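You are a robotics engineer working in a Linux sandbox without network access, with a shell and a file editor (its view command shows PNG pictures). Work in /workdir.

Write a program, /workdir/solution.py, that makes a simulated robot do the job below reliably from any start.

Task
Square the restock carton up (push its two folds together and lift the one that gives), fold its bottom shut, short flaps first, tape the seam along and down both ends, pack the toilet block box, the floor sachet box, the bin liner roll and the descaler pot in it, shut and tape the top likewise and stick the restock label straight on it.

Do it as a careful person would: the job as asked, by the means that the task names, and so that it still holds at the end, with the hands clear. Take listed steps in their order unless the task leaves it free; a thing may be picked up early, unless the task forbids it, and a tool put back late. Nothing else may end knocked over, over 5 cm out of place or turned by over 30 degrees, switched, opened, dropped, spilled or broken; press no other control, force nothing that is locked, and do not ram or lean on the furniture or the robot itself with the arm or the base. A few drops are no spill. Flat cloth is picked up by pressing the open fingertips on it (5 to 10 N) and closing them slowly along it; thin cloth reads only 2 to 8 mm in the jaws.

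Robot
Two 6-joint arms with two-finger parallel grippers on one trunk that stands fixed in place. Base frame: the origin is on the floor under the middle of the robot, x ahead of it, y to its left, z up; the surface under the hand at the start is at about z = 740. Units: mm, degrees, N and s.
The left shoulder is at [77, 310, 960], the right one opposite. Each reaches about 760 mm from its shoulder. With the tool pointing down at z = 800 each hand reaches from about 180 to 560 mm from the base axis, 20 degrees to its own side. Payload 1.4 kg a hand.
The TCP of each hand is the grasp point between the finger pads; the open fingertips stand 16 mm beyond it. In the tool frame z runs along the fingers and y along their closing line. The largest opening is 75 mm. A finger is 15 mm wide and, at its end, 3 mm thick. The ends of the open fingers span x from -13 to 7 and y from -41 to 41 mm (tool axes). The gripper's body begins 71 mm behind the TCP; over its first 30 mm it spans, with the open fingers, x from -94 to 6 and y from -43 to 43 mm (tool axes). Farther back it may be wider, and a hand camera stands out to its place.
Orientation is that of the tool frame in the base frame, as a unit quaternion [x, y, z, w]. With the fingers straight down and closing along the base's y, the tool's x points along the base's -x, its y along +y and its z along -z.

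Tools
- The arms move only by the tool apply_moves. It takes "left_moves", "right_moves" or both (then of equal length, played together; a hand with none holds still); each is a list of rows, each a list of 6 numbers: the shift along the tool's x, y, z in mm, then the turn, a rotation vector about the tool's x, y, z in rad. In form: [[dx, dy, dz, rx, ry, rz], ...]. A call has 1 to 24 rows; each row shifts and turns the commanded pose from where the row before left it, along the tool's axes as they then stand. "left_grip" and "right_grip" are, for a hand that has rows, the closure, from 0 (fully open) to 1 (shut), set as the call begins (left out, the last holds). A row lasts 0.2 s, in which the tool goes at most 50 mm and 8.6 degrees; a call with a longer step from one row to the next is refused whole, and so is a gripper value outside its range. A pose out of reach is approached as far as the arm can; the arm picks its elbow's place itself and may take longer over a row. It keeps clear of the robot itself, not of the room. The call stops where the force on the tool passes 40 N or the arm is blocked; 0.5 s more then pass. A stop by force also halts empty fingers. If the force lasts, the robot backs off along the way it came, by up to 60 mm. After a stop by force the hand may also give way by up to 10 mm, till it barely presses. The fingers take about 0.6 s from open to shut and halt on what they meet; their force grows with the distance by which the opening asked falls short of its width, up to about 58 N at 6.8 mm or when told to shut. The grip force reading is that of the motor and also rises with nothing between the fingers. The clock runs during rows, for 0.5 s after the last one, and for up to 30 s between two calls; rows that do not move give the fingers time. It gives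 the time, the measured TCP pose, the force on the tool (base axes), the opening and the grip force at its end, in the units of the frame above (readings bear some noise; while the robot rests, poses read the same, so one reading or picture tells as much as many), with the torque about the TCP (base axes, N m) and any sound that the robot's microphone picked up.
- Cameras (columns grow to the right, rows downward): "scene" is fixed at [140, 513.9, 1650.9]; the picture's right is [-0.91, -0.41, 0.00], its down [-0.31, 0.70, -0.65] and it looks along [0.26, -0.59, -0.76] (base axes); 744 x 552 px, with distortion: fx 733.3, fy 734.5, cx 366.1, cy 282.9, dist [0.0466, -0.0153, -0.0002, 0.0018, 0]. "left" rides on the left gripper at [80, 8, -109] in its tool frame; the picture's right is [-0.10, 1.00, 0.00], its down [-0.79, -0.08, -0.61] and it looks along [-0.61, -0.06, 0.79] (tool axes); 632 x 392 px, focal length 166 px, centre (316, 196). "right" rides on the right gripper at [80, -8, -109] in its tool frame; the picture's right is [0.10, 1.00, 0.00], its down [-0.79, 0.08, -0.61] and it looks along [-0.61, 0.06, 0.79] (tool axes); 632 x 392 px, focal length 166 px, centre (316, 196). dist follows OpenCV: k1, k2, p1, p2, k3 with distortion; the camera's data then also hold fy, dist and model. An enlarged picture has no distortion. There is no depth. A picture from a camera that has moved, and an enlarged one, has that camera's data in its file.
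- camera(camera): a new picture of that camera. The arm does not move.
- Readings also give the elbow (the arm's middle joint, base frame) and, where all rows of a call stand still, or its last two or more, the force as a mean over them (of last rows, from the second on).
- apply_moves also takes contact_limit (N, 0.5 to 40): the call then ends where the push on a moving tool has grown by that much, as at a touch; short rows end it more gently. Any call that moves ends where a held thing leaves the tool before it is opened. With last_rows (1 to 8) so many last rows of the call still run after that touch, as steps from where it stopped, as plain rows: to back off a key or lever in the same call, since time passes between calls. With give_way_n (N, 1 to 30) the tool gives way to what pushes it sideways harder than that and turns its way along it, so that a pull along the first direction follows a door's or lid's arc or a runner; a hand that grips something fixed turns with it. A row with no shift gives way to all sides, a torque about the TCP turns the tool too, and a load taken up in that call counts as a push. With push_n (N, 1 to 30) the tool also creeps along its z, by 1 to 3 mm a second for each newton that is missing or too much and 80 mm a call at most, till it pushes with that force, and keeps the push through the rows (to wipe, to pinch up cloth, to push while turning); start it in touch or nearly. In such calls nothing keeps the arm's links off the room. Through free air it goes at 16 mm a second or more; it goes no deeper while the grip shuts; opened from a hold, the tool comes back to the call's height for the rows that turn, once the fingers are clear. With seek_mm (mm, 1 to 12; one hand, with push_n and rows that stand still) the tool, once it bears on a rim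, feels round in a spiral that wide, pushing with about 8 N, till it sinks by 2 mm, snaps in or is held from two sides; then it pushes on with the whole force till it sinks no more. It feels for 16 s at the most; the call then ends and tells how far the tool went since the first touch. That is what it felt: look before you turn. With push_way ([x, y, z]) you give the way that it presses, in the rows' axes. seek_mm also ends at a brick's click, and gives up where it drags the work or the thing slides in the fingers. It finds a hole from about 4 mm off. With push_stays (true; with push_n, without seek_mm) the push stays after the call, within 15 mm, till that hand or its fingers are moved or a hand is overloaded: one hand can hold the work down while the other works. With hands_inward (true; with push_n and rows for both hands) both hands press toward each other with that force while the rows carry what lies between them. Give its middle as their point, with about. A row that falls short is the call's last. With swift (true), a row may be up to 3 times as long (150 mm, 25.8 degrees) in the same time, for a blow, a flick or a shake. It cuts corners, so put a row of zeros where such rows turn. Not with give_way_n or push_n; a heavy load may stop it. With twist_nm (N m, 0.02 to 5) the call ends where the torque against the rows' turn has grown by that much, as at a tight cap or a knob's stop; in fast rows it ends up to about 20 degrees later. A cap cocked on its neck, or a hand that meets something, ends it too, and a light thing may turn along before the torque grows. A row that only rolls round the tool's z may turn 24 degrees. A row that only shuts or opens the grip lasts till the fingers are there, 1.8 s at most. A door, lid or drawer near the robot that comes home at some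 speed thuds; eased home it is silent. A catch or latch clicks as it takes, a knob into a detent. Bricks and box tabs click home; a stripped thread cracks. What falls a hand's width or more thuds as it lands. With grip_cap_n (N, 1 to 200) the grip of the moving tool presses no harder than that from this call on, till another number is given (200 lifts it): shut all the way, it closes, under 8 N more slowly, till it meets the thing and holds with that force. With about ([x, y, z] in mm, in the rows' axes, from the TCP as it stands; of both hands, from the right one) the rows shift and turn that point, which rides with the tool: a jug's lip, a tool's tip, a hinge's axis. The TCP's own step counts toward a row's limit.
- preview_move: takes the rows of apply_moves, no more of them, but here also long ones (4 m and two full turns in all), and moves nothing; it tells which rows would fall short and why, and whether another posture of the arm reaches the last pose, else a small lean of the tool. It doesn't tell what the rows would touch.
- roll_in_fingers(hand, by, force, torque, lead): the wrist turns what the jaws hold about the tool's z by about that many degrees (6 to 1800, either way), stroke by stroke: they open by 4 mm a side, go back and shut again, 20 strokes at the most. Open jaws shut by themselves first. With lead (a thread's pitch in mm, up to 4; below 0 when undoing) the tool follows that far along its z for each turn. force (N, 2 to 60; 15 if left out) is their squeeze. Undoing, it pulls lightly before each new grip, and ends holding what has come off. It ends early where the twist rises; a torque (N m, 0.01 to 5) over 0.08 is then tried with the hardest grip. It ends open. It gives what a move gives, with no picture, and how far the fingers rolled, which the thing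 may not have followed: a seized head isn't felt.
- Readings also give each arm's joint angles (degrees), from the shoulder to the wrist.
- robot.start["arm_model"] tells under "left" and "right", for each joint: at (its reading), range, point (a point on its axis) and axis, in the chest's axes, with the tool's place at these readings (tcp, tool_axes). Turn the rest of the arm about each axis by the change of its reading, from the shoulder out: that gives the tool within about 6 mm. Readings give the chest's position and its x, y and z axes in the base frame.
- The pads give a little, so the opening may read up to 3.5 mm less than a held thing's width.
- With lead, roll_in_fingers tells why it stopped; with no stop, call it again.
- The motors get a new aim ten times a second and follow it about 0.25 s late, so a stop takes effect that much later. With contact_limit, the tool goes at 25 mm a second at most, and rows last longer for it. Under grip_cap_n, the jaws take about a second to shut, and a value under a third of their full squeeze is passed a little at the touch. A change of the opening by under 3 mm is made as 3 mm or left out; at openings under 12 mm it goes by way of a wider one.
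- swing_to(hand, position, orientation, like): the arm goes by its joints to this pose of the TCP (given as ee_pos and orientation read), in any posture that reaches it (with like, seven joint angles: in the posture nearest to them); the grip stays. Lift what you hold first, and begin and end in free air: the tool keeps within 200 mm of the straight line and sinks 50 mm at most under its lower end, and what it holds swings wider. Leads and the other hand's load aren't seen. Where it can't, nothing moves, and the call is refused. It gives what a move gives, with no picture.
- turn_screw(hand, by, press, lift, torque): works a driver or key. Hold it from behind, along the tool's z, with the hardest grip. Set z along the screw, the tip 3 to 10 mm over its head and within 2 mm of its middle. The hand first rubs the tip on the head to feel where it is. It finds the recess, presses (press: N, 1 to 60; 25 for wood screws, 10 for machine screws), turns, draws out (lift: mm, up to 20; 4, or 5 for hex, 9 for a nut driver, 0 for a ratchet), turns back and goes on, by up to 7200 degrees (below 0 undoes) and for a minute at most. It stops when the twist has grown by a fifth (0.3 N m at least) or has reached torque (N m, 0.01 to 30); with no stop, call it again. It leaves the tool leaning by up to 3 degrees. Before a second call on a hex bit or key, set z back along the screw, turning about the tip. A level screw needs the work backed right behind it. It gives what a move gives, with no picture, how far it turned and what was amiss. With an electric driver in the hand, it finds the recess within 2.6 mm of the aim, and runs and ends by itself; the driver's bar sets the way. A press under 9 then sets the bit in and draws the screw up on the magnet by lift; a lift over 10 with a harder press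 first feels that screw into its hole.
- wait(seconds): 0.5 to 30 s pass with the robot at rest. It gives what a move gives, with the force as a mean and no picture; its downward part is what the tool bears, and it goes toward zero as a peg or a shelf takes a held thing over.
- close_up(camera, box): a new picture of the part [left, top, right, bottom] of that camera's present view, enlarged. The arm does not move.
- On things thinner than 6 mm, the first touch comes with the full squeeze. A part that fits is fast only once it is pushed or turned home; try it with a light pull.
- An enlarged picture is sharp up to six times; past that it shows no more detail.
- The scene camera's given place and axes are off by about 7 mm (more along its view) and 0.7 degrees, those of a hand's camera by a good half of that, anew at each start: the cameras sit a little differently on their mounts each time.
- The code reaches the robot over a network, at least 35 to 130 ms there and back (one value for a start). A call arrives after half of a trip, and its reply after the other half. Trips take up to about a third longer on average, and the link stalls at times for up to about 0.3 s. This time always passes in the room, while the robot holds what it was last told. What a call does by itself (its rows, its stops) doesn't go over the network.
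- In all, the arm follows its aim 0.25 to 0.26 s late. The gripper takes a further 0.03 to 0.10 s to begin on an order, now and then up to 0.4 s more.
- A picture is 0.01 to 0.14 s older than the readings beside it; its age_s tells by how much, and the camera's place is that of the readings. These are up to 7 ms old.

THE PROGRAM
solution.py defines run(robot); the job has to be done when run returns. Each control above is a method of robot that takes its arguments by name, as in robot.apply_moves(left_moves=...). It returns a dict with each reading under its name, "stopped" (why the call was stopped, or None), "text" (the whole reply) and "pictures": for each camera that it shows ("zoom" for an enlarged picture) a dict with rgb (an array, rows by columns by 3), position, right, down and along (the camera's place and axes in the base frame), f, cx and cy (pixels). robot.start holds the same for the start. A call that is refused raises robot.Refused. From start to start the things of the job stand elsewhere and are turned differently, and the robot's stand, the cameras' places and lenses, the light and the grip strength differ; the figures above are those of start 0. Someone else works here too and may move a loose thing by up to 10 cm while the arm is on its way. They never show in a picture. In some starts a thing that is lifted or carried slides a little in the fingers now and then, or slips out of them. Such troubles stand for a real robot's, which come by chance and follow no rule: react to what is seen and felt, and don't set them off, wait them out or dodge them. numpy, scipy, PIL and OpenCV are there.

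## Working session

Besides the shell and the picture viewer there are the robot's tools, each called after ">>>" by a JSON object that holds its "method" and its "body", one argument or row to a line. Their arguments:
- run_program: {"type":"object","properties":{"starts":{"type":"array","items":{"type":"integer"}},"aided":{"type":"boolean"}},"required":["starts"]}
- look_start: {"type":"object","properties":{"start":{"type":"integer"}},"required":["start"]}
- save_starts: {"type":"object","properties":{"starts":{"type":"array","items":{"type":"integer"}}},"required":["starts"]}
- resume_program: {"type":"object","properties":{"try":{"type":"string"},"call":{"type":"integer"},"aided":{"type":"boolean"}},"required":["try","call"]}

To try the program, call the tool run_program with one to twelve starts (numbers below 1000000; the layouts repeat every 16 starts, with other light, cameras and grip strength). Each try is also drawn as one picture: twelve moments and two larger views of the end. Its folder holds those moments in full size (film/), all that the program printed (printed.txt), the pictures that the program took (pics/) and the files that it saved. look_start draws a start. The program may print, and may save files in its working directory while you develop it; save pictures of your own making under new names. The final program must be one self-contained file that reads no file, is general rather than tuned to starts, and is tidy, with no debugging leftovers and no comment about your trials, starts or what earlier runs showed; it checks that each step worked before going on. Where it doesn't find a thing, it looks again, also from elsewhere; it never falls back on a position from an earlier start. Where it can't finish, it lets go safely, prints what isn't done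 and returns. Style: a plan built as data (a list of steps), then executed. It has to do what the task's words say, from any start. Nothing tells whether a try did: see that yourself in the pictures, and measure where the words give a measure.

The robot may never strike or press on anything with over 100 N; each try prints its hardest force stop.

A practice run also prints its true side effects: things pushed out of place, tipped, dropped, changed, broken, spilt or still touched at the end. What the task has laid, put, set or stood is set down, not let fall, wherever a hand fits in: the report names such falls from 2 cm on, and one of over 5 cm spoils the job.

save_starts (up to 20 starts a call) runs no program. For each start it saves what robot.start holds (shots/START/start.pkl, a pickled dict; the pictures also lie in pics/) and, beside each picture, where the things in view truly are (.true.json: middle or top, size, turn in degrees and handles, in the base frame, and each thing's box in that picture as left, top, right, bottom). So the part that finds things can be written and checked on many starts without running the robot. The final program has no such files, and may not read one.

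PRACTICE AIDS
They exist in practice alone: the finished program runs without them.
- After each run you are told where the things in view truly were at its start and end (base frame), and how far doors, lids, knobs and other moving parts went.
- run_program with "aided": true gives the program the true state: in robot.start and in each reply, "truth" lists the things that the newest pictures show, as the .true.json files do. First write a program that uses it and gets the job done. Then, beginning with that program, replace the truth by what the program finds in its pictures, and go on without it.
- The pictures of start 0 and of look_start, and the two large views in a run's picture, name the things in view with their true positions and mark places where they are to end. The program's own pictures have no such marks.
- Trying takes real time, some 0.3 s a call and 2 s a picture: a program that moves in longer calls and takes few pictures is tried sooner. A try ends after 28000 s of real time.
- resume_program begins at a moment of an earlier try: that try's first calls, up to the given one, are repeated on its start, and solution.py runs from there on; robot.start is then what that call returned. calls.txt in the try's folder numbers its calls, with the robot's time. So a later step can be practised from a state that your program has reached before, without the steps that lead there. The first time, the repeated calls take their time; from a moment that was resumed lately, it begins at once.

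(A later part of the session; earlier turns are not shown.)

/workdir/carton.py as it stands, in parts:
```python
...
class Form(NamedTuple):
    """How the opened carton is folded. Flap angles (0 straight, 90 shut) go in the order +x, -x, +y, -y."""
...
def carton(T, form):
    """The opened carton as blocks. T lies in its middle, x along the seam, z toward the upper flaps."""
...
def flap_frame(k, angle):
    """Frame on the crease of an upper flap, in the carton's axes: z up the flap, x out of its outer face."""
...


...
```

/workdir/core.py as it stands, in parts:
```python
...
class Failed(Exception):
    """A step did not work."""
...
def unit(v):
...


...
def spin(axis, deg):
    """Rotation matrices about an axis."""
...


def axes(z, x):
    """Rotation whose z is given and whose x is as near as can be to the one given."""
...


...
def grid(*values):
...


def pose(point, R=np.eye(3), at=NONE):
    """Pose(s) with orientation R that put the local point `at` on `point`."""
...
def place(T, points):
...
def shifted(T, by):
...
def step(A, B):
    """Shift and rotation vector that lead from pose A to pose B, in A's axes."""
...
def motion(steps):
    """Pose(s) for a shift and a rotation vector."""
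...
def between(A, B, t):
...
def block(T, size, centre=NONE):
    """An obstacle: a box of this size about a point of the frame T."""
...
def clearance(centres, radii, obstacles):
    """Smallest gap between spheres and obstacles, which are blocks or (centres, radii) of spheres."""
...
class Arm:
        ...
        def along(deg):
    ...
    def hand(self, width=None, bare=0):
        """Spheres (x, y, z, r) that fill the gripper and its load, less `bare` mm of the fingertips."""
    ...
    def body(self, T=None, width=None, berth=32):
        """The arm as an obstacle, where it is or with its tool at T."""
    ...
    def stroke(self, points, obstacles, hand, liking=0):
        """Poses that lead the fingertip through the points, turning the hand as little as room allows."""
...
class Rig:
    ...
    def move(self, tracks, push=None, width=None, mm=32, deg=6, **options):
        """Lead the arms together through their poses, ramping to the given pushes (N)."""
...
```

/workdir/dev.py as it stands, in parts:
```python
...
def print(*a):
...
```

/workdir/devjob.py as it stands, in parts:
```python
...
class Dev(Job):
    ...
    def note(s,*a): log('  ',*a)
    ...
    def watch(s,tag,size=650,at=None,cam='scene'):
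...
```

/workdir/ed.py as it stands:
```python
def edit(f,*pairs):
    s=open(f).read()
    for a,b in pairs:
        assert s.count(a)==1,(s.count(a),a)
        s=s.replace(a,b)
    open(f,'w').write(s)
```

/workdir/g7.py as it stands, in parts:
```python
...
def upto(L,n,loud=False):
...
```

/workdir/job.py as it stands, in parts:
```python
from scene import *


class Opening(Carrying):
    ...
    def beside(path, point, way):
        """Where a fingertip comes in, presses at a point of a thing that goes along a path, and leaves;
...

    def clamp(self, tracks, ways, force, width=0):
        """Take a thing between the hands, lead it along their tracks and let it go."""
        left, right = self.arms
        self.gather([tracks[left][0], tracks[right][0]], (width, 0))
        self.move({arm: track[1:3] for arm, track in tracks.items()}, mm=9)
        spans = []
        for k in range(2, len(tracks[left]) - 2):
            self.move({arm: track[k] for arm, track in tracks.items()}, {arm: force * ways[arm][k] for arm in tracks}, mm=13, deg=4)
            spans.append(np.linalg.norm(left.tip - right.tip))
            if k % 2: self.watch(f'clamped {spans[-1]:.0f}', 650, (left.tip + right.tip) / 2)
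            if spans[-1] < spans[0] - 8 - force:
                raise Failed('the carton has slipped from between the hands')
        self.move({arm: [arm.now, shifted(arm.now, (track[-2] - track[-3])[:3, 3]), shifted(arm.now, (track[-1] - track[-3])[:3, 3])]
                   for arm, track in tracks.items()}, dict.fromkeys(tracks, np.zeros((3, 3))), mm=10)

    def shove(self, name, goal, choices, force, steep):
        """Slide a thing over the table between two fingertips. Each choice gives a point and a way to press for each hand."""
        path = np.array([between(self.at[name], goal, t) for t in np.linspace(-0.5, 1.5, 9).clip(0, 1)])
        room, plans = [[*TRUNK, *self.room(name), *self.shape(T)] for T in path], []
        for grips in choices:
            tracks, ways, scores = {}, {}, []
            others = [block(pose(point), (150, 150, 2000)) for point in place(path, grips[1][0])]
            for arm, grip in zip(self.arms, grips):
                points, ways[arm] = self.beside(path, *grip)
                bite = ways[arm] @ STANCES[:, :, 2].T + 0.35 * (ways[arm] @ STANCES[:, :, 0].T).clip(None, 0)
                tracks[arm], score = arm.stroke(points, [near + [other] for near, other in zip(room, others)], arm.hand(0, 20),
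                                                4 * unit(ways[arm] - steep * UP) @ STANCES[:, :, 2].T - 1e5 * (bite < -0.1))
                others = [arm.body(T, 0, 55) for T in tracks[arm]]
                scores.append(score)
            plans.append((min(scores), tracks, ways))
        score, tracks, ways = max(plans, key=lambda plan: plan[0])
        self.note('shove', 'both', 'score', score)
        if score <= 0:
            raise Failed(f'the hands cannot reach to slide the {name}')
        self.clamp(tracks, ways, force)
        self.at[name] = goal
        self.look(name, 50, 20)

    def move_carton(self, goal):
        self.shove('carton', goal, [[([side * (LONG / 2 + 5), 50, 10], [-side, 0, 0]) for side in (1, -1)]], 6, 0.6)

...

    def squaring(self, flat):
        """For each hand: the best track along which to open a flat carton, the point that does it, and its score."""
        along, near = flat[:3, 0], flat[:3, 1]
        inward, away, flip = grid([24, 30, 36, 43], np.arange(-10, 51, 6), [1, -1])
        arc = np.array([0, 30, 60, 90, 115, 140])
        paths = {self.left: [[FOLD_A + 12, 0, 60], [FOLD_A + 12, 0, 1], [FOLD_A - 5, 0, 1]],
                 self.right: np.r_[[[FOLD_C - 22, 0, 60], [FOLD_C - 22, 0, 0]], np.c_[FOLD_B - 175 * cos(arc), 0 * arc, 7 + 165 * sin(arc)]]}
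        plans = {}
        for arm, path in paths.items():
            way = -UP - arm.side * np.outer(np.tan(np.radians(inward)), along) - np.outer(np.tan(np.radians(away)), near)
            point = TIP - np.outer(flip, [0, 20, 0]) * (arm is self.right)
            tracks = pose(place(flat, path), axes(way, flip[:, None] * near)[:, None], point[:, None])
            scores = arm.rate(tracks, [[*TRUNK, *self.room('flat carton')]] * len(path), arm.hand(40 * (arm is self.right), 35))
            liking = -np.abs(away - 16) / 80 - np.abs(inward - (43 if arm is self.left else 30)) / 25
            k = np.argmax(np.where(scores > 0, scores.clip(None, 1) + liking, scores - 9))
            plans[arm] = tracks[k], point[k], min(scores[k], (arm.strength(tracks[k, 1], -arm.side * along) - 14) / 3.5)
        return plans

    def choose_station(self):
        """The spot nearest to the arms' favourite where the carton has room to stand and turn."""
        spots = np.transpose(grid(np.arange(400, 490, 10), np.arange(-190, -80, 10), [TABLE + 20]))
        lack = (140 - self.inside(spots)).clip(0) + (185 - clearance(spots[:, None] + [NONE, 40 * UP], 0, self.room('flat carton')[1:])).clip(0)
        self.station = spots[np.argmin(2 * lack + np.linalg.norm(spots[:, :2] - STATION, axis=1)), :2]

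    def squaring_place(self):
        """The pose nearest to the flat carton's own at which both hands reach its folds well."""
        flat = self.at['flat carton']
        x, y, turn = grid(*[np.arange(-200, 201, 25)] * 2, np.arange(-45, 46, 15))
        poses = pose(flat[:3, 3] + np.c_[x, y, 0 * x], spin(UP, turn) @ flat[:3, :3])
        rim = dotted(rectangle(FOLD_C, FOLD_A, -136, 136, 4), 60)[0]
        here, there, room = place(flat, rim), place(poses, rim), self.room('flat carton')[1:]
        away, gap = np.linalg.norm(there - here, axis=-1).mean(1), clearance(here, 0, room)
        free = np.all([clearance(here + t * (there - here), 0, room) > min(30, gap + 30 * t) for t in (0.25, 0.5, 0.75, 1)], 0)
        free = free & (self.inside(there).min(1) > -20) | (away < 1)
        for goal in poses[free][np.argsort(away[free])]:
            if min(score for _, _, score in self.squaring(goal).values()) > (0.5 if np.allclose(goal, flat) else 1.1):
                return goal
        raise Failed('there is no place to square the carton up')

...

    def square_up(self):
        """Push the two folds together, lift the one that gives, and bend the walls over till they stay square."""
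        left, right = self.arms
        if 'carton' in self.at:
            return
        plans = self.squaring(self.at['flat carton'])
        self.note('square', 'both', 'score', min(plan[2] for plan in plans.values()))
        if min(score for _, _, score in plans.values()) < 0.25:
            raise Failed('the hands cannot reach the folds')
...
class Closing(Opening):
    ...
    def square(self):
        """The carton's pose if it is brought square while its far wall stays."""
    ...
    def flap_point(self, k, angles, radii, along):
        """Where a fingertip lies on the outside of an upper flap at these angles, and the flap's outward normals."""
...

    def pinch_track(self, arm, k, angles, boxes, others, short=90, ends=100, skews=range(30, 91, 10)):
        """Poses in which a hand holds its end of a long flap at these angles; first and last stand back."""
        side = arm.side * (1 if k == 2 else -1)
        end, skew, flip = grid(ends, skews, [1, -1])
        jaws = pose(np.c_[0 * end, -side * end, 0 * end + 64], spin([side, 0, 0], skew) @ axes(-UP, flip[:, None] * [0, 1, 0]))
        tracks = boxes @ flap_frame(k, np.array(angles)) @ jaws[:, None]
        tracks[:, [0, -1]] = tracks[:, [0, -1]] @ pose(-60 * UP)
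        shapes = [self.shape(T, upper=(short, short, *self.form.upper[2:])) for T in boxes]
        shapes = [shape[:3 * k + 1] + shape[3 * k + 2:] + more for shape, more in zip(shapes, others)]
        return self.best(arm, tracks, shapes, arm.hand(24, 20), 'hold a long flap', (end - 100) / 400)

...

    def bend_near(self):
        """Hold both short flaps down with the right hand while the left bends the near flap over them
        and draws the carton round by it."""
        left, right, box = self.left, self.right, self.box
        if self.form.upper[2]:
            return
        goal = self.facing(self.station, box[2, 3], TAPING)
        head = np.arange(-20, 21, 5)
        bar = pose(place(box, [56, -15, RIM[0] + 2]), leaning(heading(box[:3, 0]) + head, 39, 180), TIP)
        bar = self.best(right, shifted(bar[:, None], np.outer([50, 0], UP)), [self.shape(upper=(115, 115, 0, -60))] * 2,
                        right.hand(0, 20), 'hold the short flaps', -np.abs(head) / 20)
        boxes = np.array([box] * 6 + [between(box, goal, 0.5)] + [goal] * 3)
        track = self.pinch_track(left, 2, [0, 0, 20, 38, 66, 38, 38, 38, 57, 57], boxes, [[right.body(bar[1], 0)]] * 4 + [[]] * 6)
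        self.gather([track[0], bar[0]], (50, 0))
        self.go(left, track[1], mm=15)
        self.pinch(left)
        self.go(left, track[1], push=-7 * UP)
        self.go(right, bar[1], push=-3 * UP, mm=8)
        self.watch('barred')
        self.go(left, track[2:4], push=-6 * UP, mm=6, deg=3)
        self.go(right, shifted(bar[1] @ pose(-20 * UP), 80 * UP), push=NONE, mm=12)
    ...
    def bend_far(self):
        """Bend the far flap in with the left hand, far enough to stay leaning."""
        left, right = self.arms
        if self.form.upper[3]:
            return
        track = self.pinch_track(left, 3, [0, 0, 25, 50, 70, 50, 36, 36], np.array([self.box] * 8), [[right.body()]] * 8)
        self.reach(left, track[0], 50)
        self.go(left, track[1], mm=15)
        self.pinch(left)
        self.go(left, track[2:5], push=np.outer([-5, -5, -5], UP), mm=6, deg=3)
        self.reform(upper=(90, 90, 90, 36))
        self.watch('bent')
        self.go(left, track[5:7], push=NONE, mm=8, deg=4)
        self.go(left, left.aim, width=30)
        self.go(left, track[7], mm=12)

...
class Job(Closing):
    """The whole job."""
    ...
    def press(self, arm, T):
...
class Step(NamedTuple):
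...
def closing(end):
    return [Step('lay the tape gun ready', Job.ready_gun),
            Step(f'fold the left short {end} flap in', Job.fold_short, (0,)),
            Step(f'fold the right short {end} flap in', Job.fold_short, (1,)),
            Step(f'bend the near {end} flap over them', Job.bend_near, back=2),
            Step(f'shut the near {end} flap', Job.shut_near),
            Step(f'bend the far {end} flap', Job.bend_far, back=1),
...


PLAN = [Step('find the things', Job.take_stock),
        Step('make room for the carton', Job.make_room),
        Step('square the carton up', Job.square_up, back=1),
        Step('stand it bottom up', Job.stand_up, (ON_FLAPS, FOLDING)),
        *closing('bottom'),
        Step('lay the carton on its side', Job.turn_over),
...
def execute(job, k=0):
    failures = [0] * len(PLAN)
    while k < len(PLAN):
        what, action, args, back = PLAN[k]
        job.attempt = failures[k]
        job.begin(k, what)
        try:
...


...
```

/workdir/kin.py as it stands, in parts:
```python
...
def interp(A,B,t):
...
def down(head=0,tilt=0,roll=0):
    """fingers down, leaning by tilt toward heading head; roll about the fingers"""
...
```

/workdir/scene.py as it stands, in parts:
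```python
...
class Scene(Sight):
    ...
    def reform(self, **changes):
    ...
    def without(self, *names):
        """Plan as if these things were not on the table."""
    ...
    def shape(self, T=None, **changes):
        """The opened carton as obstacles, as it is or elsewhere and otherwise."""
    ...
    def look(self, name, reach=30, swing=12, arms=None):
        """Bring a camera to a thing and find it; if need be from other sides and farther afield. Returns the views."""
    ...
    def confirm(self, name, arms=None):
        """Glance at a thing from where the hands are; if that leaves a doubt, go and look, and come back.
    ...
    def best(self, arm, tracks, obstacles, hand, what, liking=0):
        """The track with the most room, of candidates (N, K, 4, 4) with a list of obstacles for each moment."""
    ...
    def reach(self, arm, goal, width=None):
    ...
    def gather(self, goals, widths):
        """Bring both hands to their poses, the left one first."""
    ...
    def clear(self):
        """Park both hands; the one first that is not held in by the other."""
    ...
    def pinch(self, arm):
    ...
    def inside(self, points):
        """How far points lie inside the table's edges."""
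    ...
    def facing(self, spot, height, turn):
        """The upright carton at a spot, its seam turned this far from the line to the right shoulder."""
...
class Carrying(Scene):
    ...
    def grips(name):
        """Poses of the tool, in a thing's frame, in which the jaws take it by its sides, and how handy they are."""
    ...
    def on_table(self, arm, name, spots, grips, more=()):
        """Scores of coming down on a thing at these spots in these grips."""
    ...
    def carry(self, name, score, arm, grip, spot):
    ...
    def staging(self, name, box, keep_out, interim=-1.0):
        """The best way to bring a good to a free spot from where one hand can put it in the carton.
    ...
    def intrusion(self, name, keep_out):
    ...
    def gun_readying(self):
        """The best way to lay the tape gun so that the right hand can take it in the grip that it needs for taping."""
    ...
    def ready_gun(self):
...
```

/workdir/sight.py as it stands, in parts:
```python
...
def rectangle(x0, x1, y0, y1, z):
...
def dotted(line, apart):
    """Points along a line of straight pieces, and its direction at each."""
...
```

```bash
cd /workdir && ls runs | tail -12 && for s in 9 14; do awk '/##### 12/,/##### 13/' runs/062_start$s/log.txt | cut -c1-230; done; for s in 2 3 0 12; do awk '/##### 3 /,/##### 4 /' runs/062_start$s/log.txt | grep -v "^  see" | cut -c1-200| head -8; done
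```

```text
061_start9
062_start0
062_start1
062_start10
062_start12
062_start14
062_start2
062_start3
062_start5
062_start9
063_start0
063_start1
##### 12 stand it on its bottom t 426.6 call 223 cpu 18 real 1168
   stand up right score 1.57 top 70 z [ 0.7  0.1 -0.7]
  see 18 carton 1 [ 493. -126.  825.] 100 [47. 28.] ERR [-3.  4. -4.] -0.4
pinched #231 t450 | l [306. 452. 990.] err [2. 1. 3.] F[ 0.  0. -1.] w30 | r [ 558. -117.  964.] err [-1. -0. -4.] F[-2.  1. -0.] w3
      [ 560. -120.  839.] hd 101 z [-70. -13.  70.] bT0 fB90 fT0 lB90 lT0 lW88 rB90 rT0 rW88
tipped #234 t456 | l [306. 453. 991.] err [2. 1. 3.] F[ 1.  1. -2.] w30 | r [ 490. -128.  936.] err [-3. -1. -7.] F[-7. -2. -3.] w3
      [ 440. -143.  820.] hd 101 z [-35.  -6.  94.] bT0 fB90 fT-1 lB90 lT0 lW88 rB90 rT0 rW88
  see 19 carton 1 [ 456. -138.  793.] 100 [63. 32.] ERR [-4.  1.  1.] -0.0
##### 13 pack the toilet block box t 466.4 call 240 cpu 20 real 1260
##### 12 stand it on its bottom t 456.0 call 220 cpu 19 real 1187
   stand up right score 1.6 top 80 z [ 0.6  0.4 -0.7]
  see 16 carton 1 [ 421. -155.  825.] 126 [61. 19.] ERR [ 2. -1. -4.] -0.3
  see 17 carton 1 [ 417. -150.  825.] 126 [50. 35.] ERR [-2.  4. -4.] -0.8
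pinched #229 t478 | l [304. 452. 992.] err [-0.  1.  4.] F[ 1. -1. -1.] w50 | r [ 472. -112.  966.] err [ 0.  0. -2.] F[-2. -0.  0.] w3
      [ 477. -112.  840.] hd 126 z [-60. -44.  67.] bT5 fB90 fT-2 lB90 lT-1 lW88 rB90 rT1 rW88
tipped #232 t484 | l [304. 452. 992.] err [0. 1. 4.] F[ 0. -0. -1.] w50 | r [ 492. -122.  916.] err [-3. -2. -4.] F[-8. -2. -3.] w3
      [ 425. -137.  810.] hd 101 z [-21.  -4.  98.] bT5 fB90 fT-2 lB90 lT-1 lW88 rB90 rT1 rW88
  see 18 carton 1 [ 439. -133.  793.] 103 [66. 26.] ERR [6. 3. 1.] 1.6
##### 13 pack the toilet block box t 492.9 call 238 cpu 21 real 1273
##### 3 stand it bottom up t 83.7 call 44 cpu 3 real 226
   stand up right score 1.57 top 70 z [ 0.7 -0.1 -0.7]
pinched #51 t101 | l [305. 451. 989.] err [ 0. -0.  1.] F[ 0.  0. -2.] w0 | r [ 461. -163. 1026.] err [-0.  0. -3.] F[-2. -1. -0.] w3
      [ 480. -161.  892.] hd 84 z [ 78.  -7. -62.] bB-6 bT0 bW99 fB0 lB0 lW81 rB0 rT0 rW81
tipped #54 t107 | l [305. 451. 989.] err [ 1. -0.  2.] F[ 0.  0. -0.] w0 | r [ 417. -131. 1022.] err [2. 4. 1.] F[0. 1. 0.] w3
      [ 368. -139.  896.] hd 97 z [ 33.   4. -94.] bB2 bT0 bW95 fB0 lB0 lW85 rB0 rT0 rW85
##### 4 lay the tape gun ready t 116.2 call 60 cpu 7 real 305
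##### 3 stand it bottom up t 90.3 call 45 cpu 3 real 237
   stand up right score 1.51 top 70 z [ 0.8 -0.  -0.6]
pinched #51 t105 | l [301. 452. 988.] err [-3.  1. -0.] F[2. 1. 1.] w0 | r [ 483. -147. 1011.] err [ 1. -1. -7.] F[-3. -0.  1.] w3
      [ 516. -129.  884.] hd 87 z [ 86.  -2. -52.] bB-4 bT0 bW99 fB0 lB0 lW81 rB0 rT0 rW81
tipped #54 t112 | l [301. 452. 988.] err [-3.  1. -0.] F[ 2.  0. -0.] w0 | r [ 415. -144. 1016.] err [-1. -1. -4.] F[-6. -3. -4.] w3
      [ 363. -134.  896.] hd 98 z [ 34.   5. -94.] bB1 bT0 bW100 fB0 lB0 lW80 rB0 rT0 rW80
##### 4 lay the tape gun ready t 123.8 call 60 cpu 6 real 325
##### 3 stand it bottom up t 101.5 call 57 cpu 4 real 267
   stand up right score 1.51 top 62 z [ 0.7  0.  -0.7]
pinched #64 t118 | l [304. 452. 989.] err [-0.  0.  2.] F[ 0. -0. -0.] w0 | r [ 512. -183. 1024.] err [-1. -2. -4.] F[-4. -1.  0.] w3
      [ 529. -169.  893.] hd 89 z [ 77.   0. -63.] bB-4 bT0 bW99 fB0 lB0 lW81 rB0 rT0 rW81
tipped #67 t124 | l [304. 452. 989.] err [-0.  1.  2.] F[ 1.  0. -1.] w0 | r [ 396. -151. 1026.] err [-0. -1. -3.] F[-6. -3. -4.] w3
      [ 364. -143.  900.] hd 96 z [ 46.   6. -88.] bB1 bT0 bW99 fB0 lB0 lW81 rB0 rT0 rW81
##### 4 lay the tape gun ready t 133.2 call 73 cpu 7 real 344
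##### 3 stand it bottom up t 141.5 call 84 cpu 6 real 358
   stand up right score 1.51 top 62 z [ 0.7 -0.  -0.7]
pinched #91 t158 | l [302. 451. 990.] err [-2. -1.  2.] F[2. 0. 2.] w0 | r [ 551. -287. 1024.] err [-1. -1. -5.] F[-4.  0. -0.] w3
      [ 569. -278.  893.] hd 86 z [ 77.  -4. -63.] bB-4 bT0 bW99 fB0 lB0 lW81 rB0 rT0 rW81
tipped #94 t165 | l [302. 451. 990.] err [-2. -1.  2.] F[1. 0. 1.] w0 | r [ 389. -152. 1026.] err [ 2. -0. -3.] F[-5.  0. -4.] w3
      [ 355. -147.  899.] hd 97 z [ 46.   7. -89.] bB2 bT0 bW98 fB0 lB0 lW82 rB0 rT0 rW82
##### 4 lay the tape gun ready t 175.7 call 100 cpu 9 real 450
```

```bash
cd /workdir && awk '/##### 11/,/##### 12/' runs/062_start14/log.txt | grep -v "^  see" | cut -c1-170 | head -70; awk '/##### 11/,/##### 12/' runs/062_start9/log.txt | grep -v "^  see" | cut -c1-170 | head -30
```

```text
##### 11 lay the carton on its side t 408.9 call 196 cpu 16 real 1085
   turn the carton left score 1.01 room 18.0 z [ 0.7 -0.6 -0.3]
   turn the carton right score 0.46 z [ 0.1  0.9 -0.5] [ 0.1  0.9 -0.5]
clamped 247 #203 t425 | l [331. -68. 902.] err [ 2. -1.  2.] F[-4.  2. -2.] w30 | r [ 494. -254.  894.] err [-0.  2. -6.] F[ 5. -5. -1.] w0
      [ 457. -123.  891.] hd 132 z [-18. -16. -97.] bB90 fB90 fT-2 lB90 lT-1 lW88 rB90 rT1 rW88
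clamped 217 #206 t429 | l [383. -50. 960.] err [10. -9. 18.] F[-3.  2.  3.] w30 | r [ 474. -246.  942.] err [-10.  19.   0.] F[ 4. -3. -2.] w0
      [ 418. -154.  829.] hd 126 z [-81. -59.   0.] bB90 fB90 fT-2 lB90 lT-1 lW88 rB90 rT1 rW88
PRINT Could not lay the carton on its side: the carton has slipped from between the hands.
!!!!! TROUBLE Failed('the carton has slipped from between the hands') [655, 281, 26]
trouble #207 t429 | l [383. -50. 960.] err [10. -9. 18.] F[-3.  2.  3.] w30 | r [ 474. -246.  942.] err [-10.  19.   0.] F[ 4. -3. -2.] w0
      [ 418. -154.  829.] hd 126 z [-81. -59.   0.] bB90 fB90 fT-2 lB90 lT-1 lW88 rB90 rT1 rW88
##### 11 lay the carton on its side t 456.0 call 220 cpu 19 real 1187
##### 12 stand it on its bottom t 456.0 call 220 cpu 19 real 1187
##### 11 lay the carton on its side t 399.0 call 204 cpu 16 real 1086
   turn the carton left score 1.01 room 22.0 z [ 0.8 -0.5 -0.3]
   turn the carton right score 0.5 z [ 0.3  0.9 -0.3] [ 0.3  0.9 -0.3]
clamped 249 #211 t414 | l [364. -70. 901.] err [1. 1. 1.] F[-4.  2. -3.] w30 | r [ 522. -262.  891.] err [-1.  1. -9.] F[ 9. -9. -4.] w0
      [ 491. -126.  892.] hd 131 z [-17. -15. -97.] bB90 bW92 fB90 fT1 lB90 lT0 lW88 rB90 rW88
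clamped 248 #214 t418 | l [405. -42. 938.] err [-2.  1. -4.] F[-7.  7. -0.] w30 | r [ 510. -267.  935.] err [-1.  3. -7.] F[ 5. -5. -2.] w0
      [ 497. -136.  895.] hd 116 z [-73. -36. -58.] bB90 bT0 bW92 fB90 fT1 lB90 lT0 lW88 rW88
clamped 246 #217 t421 | l [438. -29. 924.] err [ 1. -1.  2.] F[-3.  6.  1.] w30 | r [ 505. -266.  917.] err [-1.  2. -5.] F[ 2. -7.  1.] w0
      [ 472. -146.  862.] hd 106 z [-95. -27.  15.] bB90 bT0 bW92 fB90 fT1 lB90 lT0 lW88 rT0
set down #220 t425 | l [459.   6. 920.] err [-0.  0. -0.] F[ 5. -2. -4.] w30 | r [ 539. -267.  906.] err [-0. -1. -3.] F[-4.  4. -1.] w0
      [ 495. -131.  829.] hd 100 z [-99. -17.   0.] bB90 bW92 fB90 fT1 lB90 lT0 lW88 rT0 rW88
##### 12 stand it on its bottom t 426.6 call 223 cpu 18 real 1168
```

```bash
cd /workdir && for s in 14 9 2 3; do echo "-- $s"; grep -E "^[a-z].* #[0-9]+ t|hd " runs/062_start$s/log.txt | awk '/hd /{sub(/.*z \[[^]]*\]/,""); print tag, $0; next} {tag=$1" "$2" "$3}' | awk '{o=$1" "$2; for(i=3;i<=NF;i++) if($i ~ /^[bflr]T/) o=o" "$i; print o}' | uniq -f2 | head -24 | tr '\n' ';'; echo; done
```

```text
-- 14
gripped #6 bT0 fT0 lT0;lowered #12 bT0 rT0;gripped #21 fT0 lT0;lifted #51 bT0 lT0 rT0;pressed #56 bT0 fT0 rT0;pinched #69 bT0 rT0;short in lT-6 rT3;free #85 lT-1 rT1;barred #115 bT6 lT-1;bent #119 fT-3 lT-1;turned #123 fT-1 lT-1;near shut lT-1 rT1;held #149 bT8 lT-1;gripped #158 bT7 lT-1;lowered #190 fT-2 rT1;clamped 247 fT-2 lT-1 rT1;pinched #229 bT5 fT-2 lT-1 rT1;gripped #244 bT5 rT1;lowered #254 bT5 fT-2 lT-1;gripped #274 bT5 lT-1 rT1;lowered #284 bT5 fT-2 rT1;gripped #304 bT5 lT-1 rT1;lowered #309 lT-1 rT1;gripped #319 bT5 fT-2 lT-1;
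-- 9
gripped #7 bT0 fT0 lT0;lowered #13 bT0 lT0;gripped #21 bT0 fT0 lT0;lowered #26 bT0 lT0;trouble #35 bT0 fT0 lT0;pressed #69 bT0 fT0 rT0;pinched #82 bT0 rT0;short in fT1 lT0 rT0;free #112 fT1 lT0;barred #123 bT1 lT0;bent #127 fT1 lT0;near shut fT0 lT0 rT0;bent #149 bT2 fT-1 lT0;held #157 bT2 lT0;gripped #166 bT1 lT0;half #181 bT0 lT0;taped2 #204 bT0 fT2 rT0;clamped 249 fT1 lT0;clamped 248 bT0 fT1 lT0;clamped 246 bT0 fT1 lT0 rT0;set down fT1 lT0 rT0;pinched #231 bT0 fT0 lT0 rT0;tipped #234 bT0 fT-1 lT0 rT0;gripped #245 bT0 fT-1 lT0;
-- 2
gripped #6 fT0 lT0;lowered #12 lT0;lifted #33 bT0 lT0 rT0;pressed #38 bT0 fT0 rT0;pinched #51 bT0 rT0;gripped #65 bT0 fT1 rT0;short in lT0 rT0;barred #91 bT0 lT0;bent #95 fT0 lT0;turned #99 fT2 lT0;near shut fT0 rT0;bent #117 lT0 rT0;held #125 bT1 lT0;gripped #134 bT0 lT0;lowered #169 fT2 rT0;trouble #182 fT2 lT0 rT0;
-- 3
gripped #6 fT0 lT0;lifted #34 bT0 lT0 rT0;pressed #39 bT0 fT0 rT0;pinched #51 bT0 rT0;gripped #66 bT0 fT1 rT0;short in lT0 rT0;barred #92 bT0 lT0;bent #96 fT0 lT0;turned #100 fT2 lT0;near shut fT-1 rT0;bent #118 lT0 rT0;gripped #135 bT1 lT0;half #150 bT0 lT0;lowered #168 fT2 rT0;trouble #181 fT2 lT0 rT0;
```

```bash
cd /workdir && cat > e5.py <<'EOF'
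from ed import edit
s=open('job.py').read()
a=s.index("    def pinch_track(self"); b=s.index("    def bend_near(self):")
s=s[:a]+'''    def pinch_track(self, k, angles, others, boxes=None, short=90):
        """Poses in which the left hand holds a long flap at these angles; first and last stand back."""
        side, boxes = 1 if k == 2 else -1, np.array([self.square] * len(angles)) if boxes is None else boxes
        end, skew, flip = grid([100] if short > 60 else [30, 50, 70], np.arange(30, 91, 10), [1, -1])
        jaws = pose(np.c_[0 * end, -side * end, 0 * end + 64], spin([side, 0, 0], skew) @ axes(-UP, flip[:, None] * [0, 1, 0]))
        tracks = boxes @ flap_frame(k, np.array(angles)) @ jaws[:, None]
        tracks[:, [0, -1]] = tracks[:, [0, -1]] @ pose(-60 * UP)
        shapes = [self.shape(T, upper=(short, short, *self.form.upper[2:]), corner=90) for T in boxes]
        shapes = [shape[:3 * k + 1] + shape[3 * k + 2:] + more for shape, more in zip(shapes, others)]
        return self.best(self.left, tracks, shapes, self.left.hand(24, 20), 'hold a long flap')

    def folding(self, arm, angles, radii, along, others):
        """The track in which a fingertip leads the short flap on its side through these angles, and the pushes that it takes."""
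        k = self.arms.index(arm)
        points, normals = self.flap_point(k, angles, radii, along)
        shapes = [self.shape(self.square, upper=(*[max(a, 0) + 10, self.form.upper[1 - k]][::arm.side], 0, 0), corner=90)
                  + (self.shape() if a < 0 else []) + others for a in angles]
        return (self.stroke(arm, points, shapes, arm.hand(0, 30), 'fold a short flap'),
                -normals * np.interp(angles, [0, 15, 60, 100], [0, 3.5, 7, 5])[:, None])

    def gone_down(self, arm):
        self.watch('short in')
        self.note('short flap', arm.tip[2] - self.box[2, 3])
        if arm.tip[2] > self.box[2, 3] + TOP:
            raise Failed(f'the {arm.name} flap has not gone down')

    def spread_far(self):
        """Bend the far flap outward, as it may lean into the way of the short ones."""
        left = self.left
        track = self.pinch_track(3, [0, 0, -22, -5, -5], [[]] * 5, short=self.form.upper[0])
        self.reach(left, track[0], 50)
        self.go(left, track[1], mm=15)
        self.pinch(left)
        self.go(left, track[1:4], push=np.outer([6, 6, 0], -UP), mm=6, deg=3)
        self.go(left, left.aim, width=30)
        self.go(left, track[4], mm=15)

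    def fold_right(self):
        """Hold the near flap with the left hand, and bend the right flap in so far that it will stay nearly flat.
        The fingertip presses close to the held wall, which brings a skewed carton just square. It stays on the flap."""
        left, right, box = self.left, self.right, self.square
        if self.form.upper[2]:
            return
        if self.attempt:
            self.spread_far()
        angles = np.r_[-20, np.linspace(0, 124, 10), 105, 90]
        track, pushes = self.folding(right, angles, np.r_[np.linspace(70, 63, 11), 42, 22], np.r_[[-48] * 7, np.linspace(-40, 0, 6)],
                                     [block(box, (300, 300, 2000), [150, 0, 0])])
        pushes[-1] = -8 * UP
        hold = self.pinch_track(2, [0, 0, -5, -5], [[right.body(T, 0) for T in track[::3]]] * 4, short=self.form.upper[0])
        self.gather([hold[0], track[0]], (50, 0))
        self.confirm('carton')
        track, hold = (self.square @ np.linalg.inv(box) @ poses for poses in (track, hold))
        self.go(left, hold[1], mm=15)
        self.pinch(left)
        self.go(left, hold[2], push=-6 * UP, mm=6, deg=3)
        self.watch('holding')
        self.move({right: track[:-2], left: [left.aim] * 11}, {right: pushes[:-2], left: pushes[:-2] * [-0.6, -0.6, 0] - 6 * UP}, mm=8)
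        self.gone_down(right)
        self.box = self.square
        self.reform(upper=(self.form.upper[0], 65, 0, 0), corner=90)
        self.move({right: track[-2:], left: [left.aim] * 2}, {right: pushes[-2:], left: NONE}, mm=10)
        self.go(left, left.aim, width=30)
        self.go(left, hold[3], mm=15)

    def fold_left(self):
        """Bend the left flap in likewise, while the right hand holds the carton down."""
        left, right = self.arms
        if self.form.upper[2]:
            return
        track, pushes = self.folding(left, np.r_[-20, np.linspace(0, 124, 10)], np.linspace(70, 63, 11), 0, [right.body()])
        self.reach(left, track[0], 0)
        self.watch('held down')
        self.move({left: track, right: [right.aim] * 11}, {left: pushes, right: pushes * [-0.3, -0.3, 0] - 8 * UP}, mm=8)
        self.gone_down(left)
        self.move({left: shifted(left.aim, 75 * UP), right: shifted(right.aim, 45 * UP)}, dict.fromkeys(self.arms, NONE), mm=15)
        self.reform(upper=(65, 65, 0, 0))
        self.watch('free')
        self.look('carton')

'''+s[b:]
open('job.py','w').write(s)
edit('job.py',
("self.pinch_track(left, 2, [0, 0, 20, 38, 66, 38, 38, 38, 57, 57], boxes, [[right.body(bar[1], 0)]] * 4 + [[]] * 6)","self.pinch_track(2, [0, 0, 20, 38, 66, 38, 38, 38, 57, 57], [[right.body(bar[1], 0)]] * 4 + [[]] * 6, boxes)"),
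("self.pinch_track(left, 3, [0, 0, 25, 50, 70, 50, 36, 36], np.array([self.box] * 8), [[right.body()]] * 8)","self.pinch_track(3, [0, 0, 25, 50, 70, 50, 36, 36], [[right.body()]] * 8)"),
("""            Step(f'fold the left short {end} flap in', Job.fold_short, (0,)),
            Step(f'fold the right short {end} flap in', Job.fold_short, (1,)),
""","""            Step(f'fold the right {end} flap in', Job.fold_right),
            Step(f'fold the left {end} flap in', Job.fold_left, back=1),
"""),
("""    failures = [0] * len(PLAN)
    while k < len(PLAN):
        what, action, args, back = PLAN[k]
        job.attempt = failures[k]
""","""    failures = [0] * len(PLAN)
    while k < len(PLAN):
        what, action, args, back = PLAN[k]
        job.attempt = sum(failures[k:k + 2])
"""))
EOF
python3 e5.py; cat > g11.py <<'EOF'
from g7 import *
import time
for L in map(int,sys.argv[1:]):
    g=upto(L,4); g.loud=True; t=time.time()
    for z in (ON_FLAPS,UPRIGHT):
      g.box[2,3]=z; g.form=Form(corner=80 if z==ON_FLAPS else 90); g.attempt=1
      try:
        g.fold_right(); g.fold_left()
      except Failed as x: print('FAILED',x)
      g.clear()
    print(L,g.station,round(time.time()-t,1))
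EOF
export OMP_NUM_THREADS=1; (python3 g11.py 0 2 > v/g1.txt 2>&1 & python3 g11.py 9  > v/g2.txt 2>&1; wait); cat v/g1.txt v/g2.txt | grep -v "short flap [0-9]"
```

```text
   hold a long flap left score 0.06156698862711588 room 9.0 z [ 0.1 -0.9 -0.3]
   fold a short flap right score 0.9512567520141602 z [ 0.2  0.3 -0.9] [ 0.2  0.3 -0.9]
   hold a long flap left score 2.0833333333333335 room 46.0 z [ 0.1 -0.8 -0.6]
   fold a short flap left score 0.9798617362976074 z [ 0.3 -0.5 -0.8] [ 0.3 -0.5 -0.8]
   hold a long flap left score 0.4447746276855469 room 17.0 z [ 0.1 -0.9 -0.3]
   fold a short flap right score 0.9512567520141602 z [ 0.   0.4 -0.9] [ 0.2  0.3 -0.9]
   hold a long flap left score 2.0833333333333335 room 60.0 z [ 0.1 -0.8 -0.6]
   fold a short flap left score 1.298686186472575 z [ 0.2 -0.3 -0.9] [ 0.2 -0.3 -0.9]
0 [ 440. -130.] 3.4
   hold a long flap left score 0.4447789192199707 room 18.0 z [ 0.2 -0.9 -0.3]
   fold a short flap right score 1.0293292999267578 z [ 0.2  0.3 -0.9] [ 0.2  0.3 -0.9]
   hold a long flap left score 2.0833333333333335 room 51.0 z [ 0.1 -0.8 -0.6]
   fold a short flap left score 0.9784555435180664 z [ 0.3 -0.5 -0.8] [ 0.3 -0.5 -0.8]
   hold a long flap left score 0.8842916393547057 room 13.0 z [ 0.2 -0.9 -0.5]
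   fold a short flap right score 1.0086402893066406 z [ 0.   0.4 -0.9] [ 0.2  0.3 -0.9]
   hold a long flap left score 2.0833333333333335 room 64.0 z [ 0.1 -0.8 -0.6]
   fold a short flap left score 1.3823405901590984 z [ 0.  -0.4 -0.9] [ 0.  -0.4 -0.9]
2 [ 420. -130.] 3.3
   hold a long flap left score -0.6666672229766846 room 22.0 z [ 0.1 -1.  -0. ]
FAILED the left hand cannot reach to hold a long flap
   hold a long flap left score -0.5053104559580485 room 7.0 z [ 0.1 -0.9 -0.3]
FAILED the left hand cannot reach to hold a long flap
9 [ 470. -130.] 0.0
```

```bash
cd /workdir && cat > e5.py <<'EOF'
from ed import edit
s=open('job.py').read()
a=s.index("    def spread_far(self"); b=s.index("    def fold_right(self):")
s=s[:a]+'''    def spread_far(self):
        """While the left hand holds the carton, bend the far flap outward, as it may lean into the way of the short ones."""
        left, right, angles = self.left, self.right, np.array([22, 4, -10, -23, 8])
        points, normals = self.flap_point(3, angles, 70, -20)
        shapes = [self.shape(upper=(*self.form.upper[:2], 0, min(a, 0) - 5)) + [left.body()] for a in angles]
        track = self.stroke(right, points - 10 * normals, shapes, right.hand(0, 30), 'spread the far flap')
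        pushes = normals * np.array([0, 1, 5, 6, 0])[:, None]
        self.reach(right, shifted(track[0], 35 * UP))
        self.move({right: track, left: [left.aim] * 5}, {right: pushes, left: pushes * [-0.8, -0.8, 0] - 6 * UP}, mm=8)
        self.go(right, shifted(right.aim, 35 * UP), mm=12)
        self.watch('spread')

'''+s[b:]
open('job.py','w').write(s)
edit('job.py',
("""        if self.attempt:
            self.spread_far()
        angles = np.r_[-20""","""        angles = np.r_[-20"""),
("""        self.watch('holding')
""","""        self.watch('holding')
        if self.attempt:
            self.spread_far()
            self.reach(right, track[0])
"""))
s=open('job.py').read()
a=s.index("    def clamp(self"); b=s.index("    def squaring(self, flat):")
s=s[:a]+'''    def clamp(self, tracks, ways, force, width=0):
        """Take the carton between the hands, lead it along their tracks and let it go."""
        left, right = self.arms
        self.gather([tracks[left][0], tracks[right][0]], (width, 0))
        self.move({arm: track[1:3] for arm, track in tracks.items()}, mm=9)
        spans = []
        for k in range(2, len(tracks[left]) - 2):
            self.move({arm: track[k] for arm, track in tracks.items()}, {arm: force * ways[arm][k] for arm in tracks}, mm=13, deg=4)
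            spans.append(np.linalg.norm(left.tip - right.tip))
            if k % 2: self.watch(f'clamped {spans[-1]:.0f}', 650, (left.tip + right.tip) / 2)
            if spans[-1] < spans[0] - 8 - force:
                raise Failed('the carton has slipped from between the hands')
        self.unclamp(tracks)

    def unclamp(self, tracks):
        self.move({arm: [arm.now, *shifted(arm.now, (track[-2:] - track[-3])[:, :3, 3])] for arm, track in tracks.items()},
                  dict.fromkeys(tracks, np.zeros((3, 3))), mm=10)

    def sliding(self, name, goal, grips, steep):
        """The tracks in which two fingertips slide a thing over the table, the ways in which they press, and the score.
        The grips give each hand a point on the thing and a way to press."""
        path = np.array([between(self.at[name], goal, t) for t in np.linspace(-0.5, 1.5, 9).clip(0, 1)])
        room, tracks, ways, scores = [[*TRUNK, *self.room(name), *self.shape(T)] for T in path], {}, {}, []
        others = [block(pose(point), (150, 150, 2000)) for point in place(path, grips[1][0])]
        for arm, grip in zip(self.arms, grips):
            points, ways[arm] = self.beside(path, *grip)
            bite = ways[arm] @ STANCES[:, :, 2].T + 0.35 * (ways[arm] @ STANCES[:, :, 0].T).clip(None, 0)
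            tracks[arm], score = arm.stroke(points, [near + [other] for near, other in zip(room, others)], arm.hand(0, 20),
                                            4 * unit(ways[arm] - steep * UP) @ STANCES[:, :, 2].T - 1e5 * (bite < -0.1))
            others = [arm.body(T, 0, 55) for T in tracks[arm]]
            scores.append(score)
        return tracks, ways, min(scores)

    def move_carton(self, goal):
        tracks, ways, score = self.sliding('carton', goal, [([side * (LONG / 2 + 5), 45, 10], [-side, 0, 0]) for side in (1, -1)], 0.6)
        self.note('shove', 'both', 'score', score, tracks[self.left][2, :3, 2], tracks[self.right][2, :3, 2])
        if score <= 0:
            raise Failed('the hands cannot reach to slide the carton')
        self.clamp(tracks, ways, 8)
        self.box = goal
        self.look('carton', 50, 20)

    def nudging(self, goal):
        """Ways to slide the flat carton by two spots on its rim: those first whose pushes best add up to the motion."""
        flat, middle = self.at['flat carton'], np.array([-85, 0, 0])
        spots = np.array([([x, y, -1], [way, 0, 0]) for x, way in ((FOLD_A + 4, -1), (FOLD_C - 4, 1)) for y in (-105, 0, 105)]
                         + [([x, -139 * way, -1], [0, way, 0]) for x in (90, 10, -85, -180, -260) for way in (1, -1)])
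        effects = spots[:, 1] + np.cross(spots[:, 0] - middle, spots[:, 1]) * UP / 130
        wanted = unit(step(*[between(flat, goal, t) @ pose(middle) for t in (0.45, 0.55)])[[0, 1, 5]] * [1, 1, 130])
        ends = place(np.array([flat, goal]), spots[:, 0])
        far = [np.linalg.norm(ends[..., :2] - [60, 300 * arm.side], axis=-1).max(0) for arm in self.arms]
        pairs = [(optimize.nnls(effects[[i, k]].T, wanted)[1], (far[0][i] + far[1][k]) / 2000, [i, k])
                 for i in np.flatnonzero(far[0] < 620) for k in np.flatnonzero(far[1] < 620) if ends[0, i, 1] > ends[0, k, 1] + 140]
        for miss, _, pair in sorted((pair for pair in pairs if pair[0] < 0.35), key=lambda pair: pair[0] + pair[1])[:4]:
            self.note('spots', spots[pair, 0, :2].ravel(), miss)
            yield self.sliding('flat carton', goal, spots[pair], 5)

    def move_flat(self, goal, tracks, ways):
        """Set two fingertips on the table beside the flat carton and push it along."""
        self.gather([track[0] for track in tracks.values()], (0, 0))
        off = self.confirm('flat carton')
        tracks = {arm: off @ track for arm, track in tracks.items()}
        self.move({arm: shifted(track[1], 8 * UP) for arm, track in tracks.items()}, mm=10)
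        self.move({arm: track[1] for arm, track in tracks.items()}, dict.fromkeys(tracks, -2 * UP), mm=3)
        tracks = {arm: shifted(track, UP * np.clip(arm.tip[2] - place(track[1], TIP)[2], -4, 8)) for arm, track in tracks.items()}
        self.watch('beside', 650, goal[:3, 3])
        self.move({arm: track[2:-2] for arm, track in tracks.items()}, {arm: ways[arm][2:-2] - UP for arm in tracks}, mm=9, deg=4)
        self.watch('pushed', 650, goal[:3, 3])
        self.unclamp(tracks)
        self.at['flat carton'] = goal
        self.look('flat carton', 60, 25)

'''+s[b:]
a=s.index("    def squaring_place(self"); b=s.index("    def square_up(self):")
s=s[:a]+'''    def flat_move(self):
        """The nearest pose to which the flat carton can be slid and at which both hands reach its folds well, with the hands' tracks and ways."""
        flat = self.at['flat carton']
        x, y, turn = grid(*[np.arange(-200, 201, 25)] * 2, np.arange(-45, 46, 15))
        poses = pose(flat[:3, 3] + np.c_[x, y, 0 * x], spin(UP, turn) @ flat[:3, :3])
        rim = dotted(rectangle(FOLD_C, FOLD_A, -136, 136, 4), 60)[0]
        here, there, room = place(flat, rim), place(poses, rim), self.room('flat carton')[1:]
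        away, gap = np.linalg.norm(there - here, axis=-1).mean(1), clearance(here, 0, room)
        free = np.all([clearance(here + t * (there - here), 0, room) > min(30, gap + 30 * t) for t in (0.25, 0.5, 0.75, 1)], 0)
        free &= (self.inside(there).min(1) > -20) & (away > 1)
        goals = (goal for goal in poses[free][np.argsort(away[free])] if self.squarable(goal) > 1.1)
        for goal in islice(goals, 10):
            self.note('flat goal', step(flat, goal) * [1, 1, 1, 57, 57, 57])
            for tracks, ways, score in self.nudging(goal):
                self.note('nudge', 'both', 'score', score, tracks[self.left][2, :3, 2], tracks[self.right][2, :3, 2])
                if score > 0.4:
                    return goal, tracks, ways
        raise Failed('there is no place to square the carton up')

    def clear_goods(self, flats, hands=()):
        """Move the goods that lie where the hands, the flat carton or the opened one need room, or that it would shut in."""
        keep_out = [*self.keep_out(), *hands] + [block(flat, (440, 300, 200), [-80, 0, 0]) for flat in flats]
        with self.without('flat carton', *GOODS):
            keep_out += [arm.body(plan[0][1], 40, 15) for arm, plan in self.squaring(flats[-1]).items()]
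            guns = [T for T in (self.at['tape gun'], self.gun_readying()[3]) if T is not None]
        keep_out += [(place(T, GUN[:, :3]), GUN[:, 3] + 32) for T in guns]
        box = self.facing(self.station, UPRIGHT, PACKING)
        for name in [*GOODS] * 2:
            later = max(self.on_table(arm, name, self.at[name][None], self.grips(name)[0], carton(box, Form(lower=SHUT))).max()
                        for arm in self.arms)
            if self.intrusion(name, keep_out) > 5 or later < 0.2:
                way = self.staging(name, box, keep_out, 0.45)
                if way[0] > 0.12:
                    self.carry(name, *way)

    def make_room(self):
        """Choose where the carton is to stand, clear the goods from there and slide the flat carton within reach."""
        if 'carton' in self.at:
            return
        if self.attempt > 1:
            self.ready_gun()
        for _ in range(4):
            flat = self.at['flat carton']
            with self.without(*GOODS):
                self.choose_station()
                if self.squarable(flat) > 0.5:
                    break
                goal, tracks, ways = self.flat_move()
            self.clear_goods([between(flat, goal, t) for t in np.linspace(0, 1, 4)],
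                             [arm.body(T, 0, 15) for arm, track in tracks.items() for T in track[1:-1:2]])
            self.move_flat(goal, tracks, ways)
        self.clear_goods([self.at['flat carton']])
        self.choose_station()
        self.note('station', self.station)

'''+s[b:]
open('job.py','w').write(s)
edit('job.py',
("""    def choose_station(self):""","""    def squarable(self, flat):
        return min(score for _, _, score in self.squaring(flat).values())

    def choose_station(self):"""),
("from scene import *\n","from scene import *\nfrom itertools import islice\n"))
EOF
python3 e5.py; cat > g12.py <<'EOF'
from g7 import *
import time
for L in map(int,sys.argv[1:]):
    t=time.time(); g=upto(L,1,True); print(L,g.station,round(time.time()-t,1))
EOF
export OMP_NUM_THREADS=1; (python3 g12.py 1 10 > v/g1.txt 2>&1 & (python3 g12.py 5; python3 g11.py 9 | grep spread)  > v/g2.txt 2>&1; wait); cat v/g1.txt v/g2.txt | cut -c1-150
```

```text
   flat goal [ 34.    9.6   0.    0.    0.  -14.9]
   flat goal [ 53.2 -58.5   0.    0.    0.  -14.9]
   spots [  90.  139. -294.    0.] 0.0461847672454748
   nudge both score 1.0703379313151042 [ 0.2  0.  -1. ] [ 0.6  0.2 -0.8]
   carry toilet block box score 0.9679129950133535 left [395. 175.] 80
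   carry floor sachet box score 0.6264660231805199 left [395. 355.] 60
   station [ 470. -130.]
1 [ 470. -130.] 2.3
   flat goal [ 79.    1.6   0.    0.    0.  -14.9]
   flat goal [ 95.5 -29.7   0.    0.    0.  -14.9]
   spots [  90.  139. -294.    0.] 0.22484544710683155
   nudge both score -1.144068189156593 [ 0.3 -0.5 -0.8] [ 0.4  0.2 -0.9]
   spots [ 124.  105. -294.  105.] 0.3419948317366167
   nudge both score 0.27767380078633624 [ 0.1 -0.2 -1. ] [ 0.5  0.4 -0.8]
   spots [ 124.    0. -294.  105.] 0.3419948317366167
   nudge both score 0.27767380078633624 [ 0.2 -0.3 -0.9] [ 0.5  0.4 -0.8]
   spots [  90.  139. -294.  105.] 0.3419948317366167
   nudge both score 0.27767380078633624 [ 0.3 -0.5 -0.8] [ 0.5  0.4 -0.8]
   flat goal [ 47.7 -14.9   0.    0.    0.  -29.8]
   flat goal [102.9  -5.9   0.    0.    0.  -14.9]
   flat goal [110.3  18.    0.    0.    0.  -14.9]
   flat goal [126.8 -13.3   0.    0.    0.  -14.9]
   spots [  90.  139. -294.    0.] 0.29419524333815567
   nudge both score -1.144068189156593 [ 0.3 -0.5 -0.8] [ 0.4  0.2 -0.9]
   spots [ 124.  105. -294.    0.] 0.30977134778185744
   nudge both score -1.144068189156593 [ 0.1 -0.2 -1. ] [ 0.4  0.2 -0.9]
   spots [ 124.    0. -294.    0.] 0.30977134778185744
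   nudge both score -1.144068189156593 [ 0.2 -0.3 -0.9] [ 0.4  0.2 -0.9]
   flat goal [ 95.5 -29.7   0.    0.    0.  -29.8]
   spots [ 124.  105. -294.  105.] 0.30818495010456765
   nudge both score 0.27767380078633624 [ 0.1 -0.2 -1. ] [ 0.5  0.4 -0.8]
   spots [ 124.    0. -294.  105.] 0.30818495010456765
   nudge both score 0.27767380078633624 [ 0.  -0.4 -0.9] [ 0.5  0.4 -0.8]
   spots [  90.  139. -294.  105.] 0.30818495010456765
   nudge both score 0.27767380078633624 [ 0.  -0.4 -0.9] [ 0.5  0.4 -0.8]
   flat goal [134.2  10.6   0.    0.    0.  -14.9]
   flat goal [150.7 -20.7   0.    0.    0.    0. ]
   spots [  90.  139. -294.    0.] 0.10934665863352057
   nudge both score -1.144068189156593 [ 0.5 -0.4 -0.8] [ 0.4  0.2 -0.9]
   spots [ 124.  105. -294.    0.] 0.13621612786215312
   nudge both score -1.144068189156593 [ 0.2 -0.3 -0.9] [ 0.4  0.2 -0.9]
   spots [ 124.    0. -294.    0.] 0.13621612786215312
   nudge both score -1.144068189156593 [ 0.2 -0.3 -0.9] [ 0.4  0.2 -0.9]
   flat goal [150.7 -20.7   0.    0.    0.  -14.9]
   spots [  90.  139. -294.    0.] 0.22797612705242568
   nudge both score -1.144068189156593 [ 0.3 -0.5 -0.8] [ 0.4  0.2 -0.9]
   spots [ 124.  105. -294.    0.] 0.249022709792827
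   nudge both score -1.144068189156593 [ 0.1 -0.2 -1. ] [ 0.4  0.2 -0.9]
   spots [ 124.    0. -294.    0.] 0.249022709792827
   nudge both score -1.144068189156593 [ 0.2 -0.3 -0.9] [ 0.4  0.2 -0.9]
FAILED 1 there is no place to square the carton up
10 [ 420. -140.] 10.7
   flat goal [153.4  45.8   0.    0.    0.   29.8]
   spots [  90.  139. -294. -105.] 0.041522421344785405
   nudge both score -1.273345947265625 [ 0.1 -0.2 -1. ] [ 0.3  0.5 -0.8]
   spots [  10.  139. -294. -105.] 0.13575882810719353
   nudge both score -1.273345947265625 [ 0.1 -0.2 -1. ] [ 0.3  0.5 -0.8]
   spots [ 124.  105. -294.    0.] 0.20061070967104278
   nudge both score -4.103139241536458 [-0.  -0.2 -1. ] [ 0.  0. -1.]
   spots [-180.  139. -294.    0.] 0.1896391492776309
   nudge both score -4.1795705159505205 [-0.3 -0.9 -0.1] [ 0.  0. -1.]
   flat goal [223.   58.4   0.    0.    0.   29.8]
   spots [-180.  139. -294.    0.] 0.12870395242020782
   nudge both score -5.490793863932292 [-0.5 -0.8 -0.3] [ 0.2  0.3 -0.9]
   spots [ 124.  105. -294.    0.] 0.16258410283898594
   nudge both score -1.0 [-0.  -0.2 -1. ] [ 0.2  0.  -1. ]
   spots [  90.  139. -294. -105.] 0.143729639673101
   nudge both score -1.025622049967448 [ 0.1 -0.2 -1. ] [ 0.1  0.6 -0.8]
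   spots [-294.  105. -294. -105.] 0.16258410283898594
   nudge both score -3.055617014567057 [ 0.2  0.  -1. ] [ 0.1  0.6 -0.8]
FAILED 1 there is no place to square the carton up
5 [ 440. -130.] 9.4
   spread the far flap right score 1.7541462580362956 z [ 0.5  0.7 -0.5] [ 0.5  0.7 -0.5]
   spread the far flap right score 1.8919739723205566 z [ 0.5  0.4 -0.8] [ 0.5  0.4 -0.8]
```

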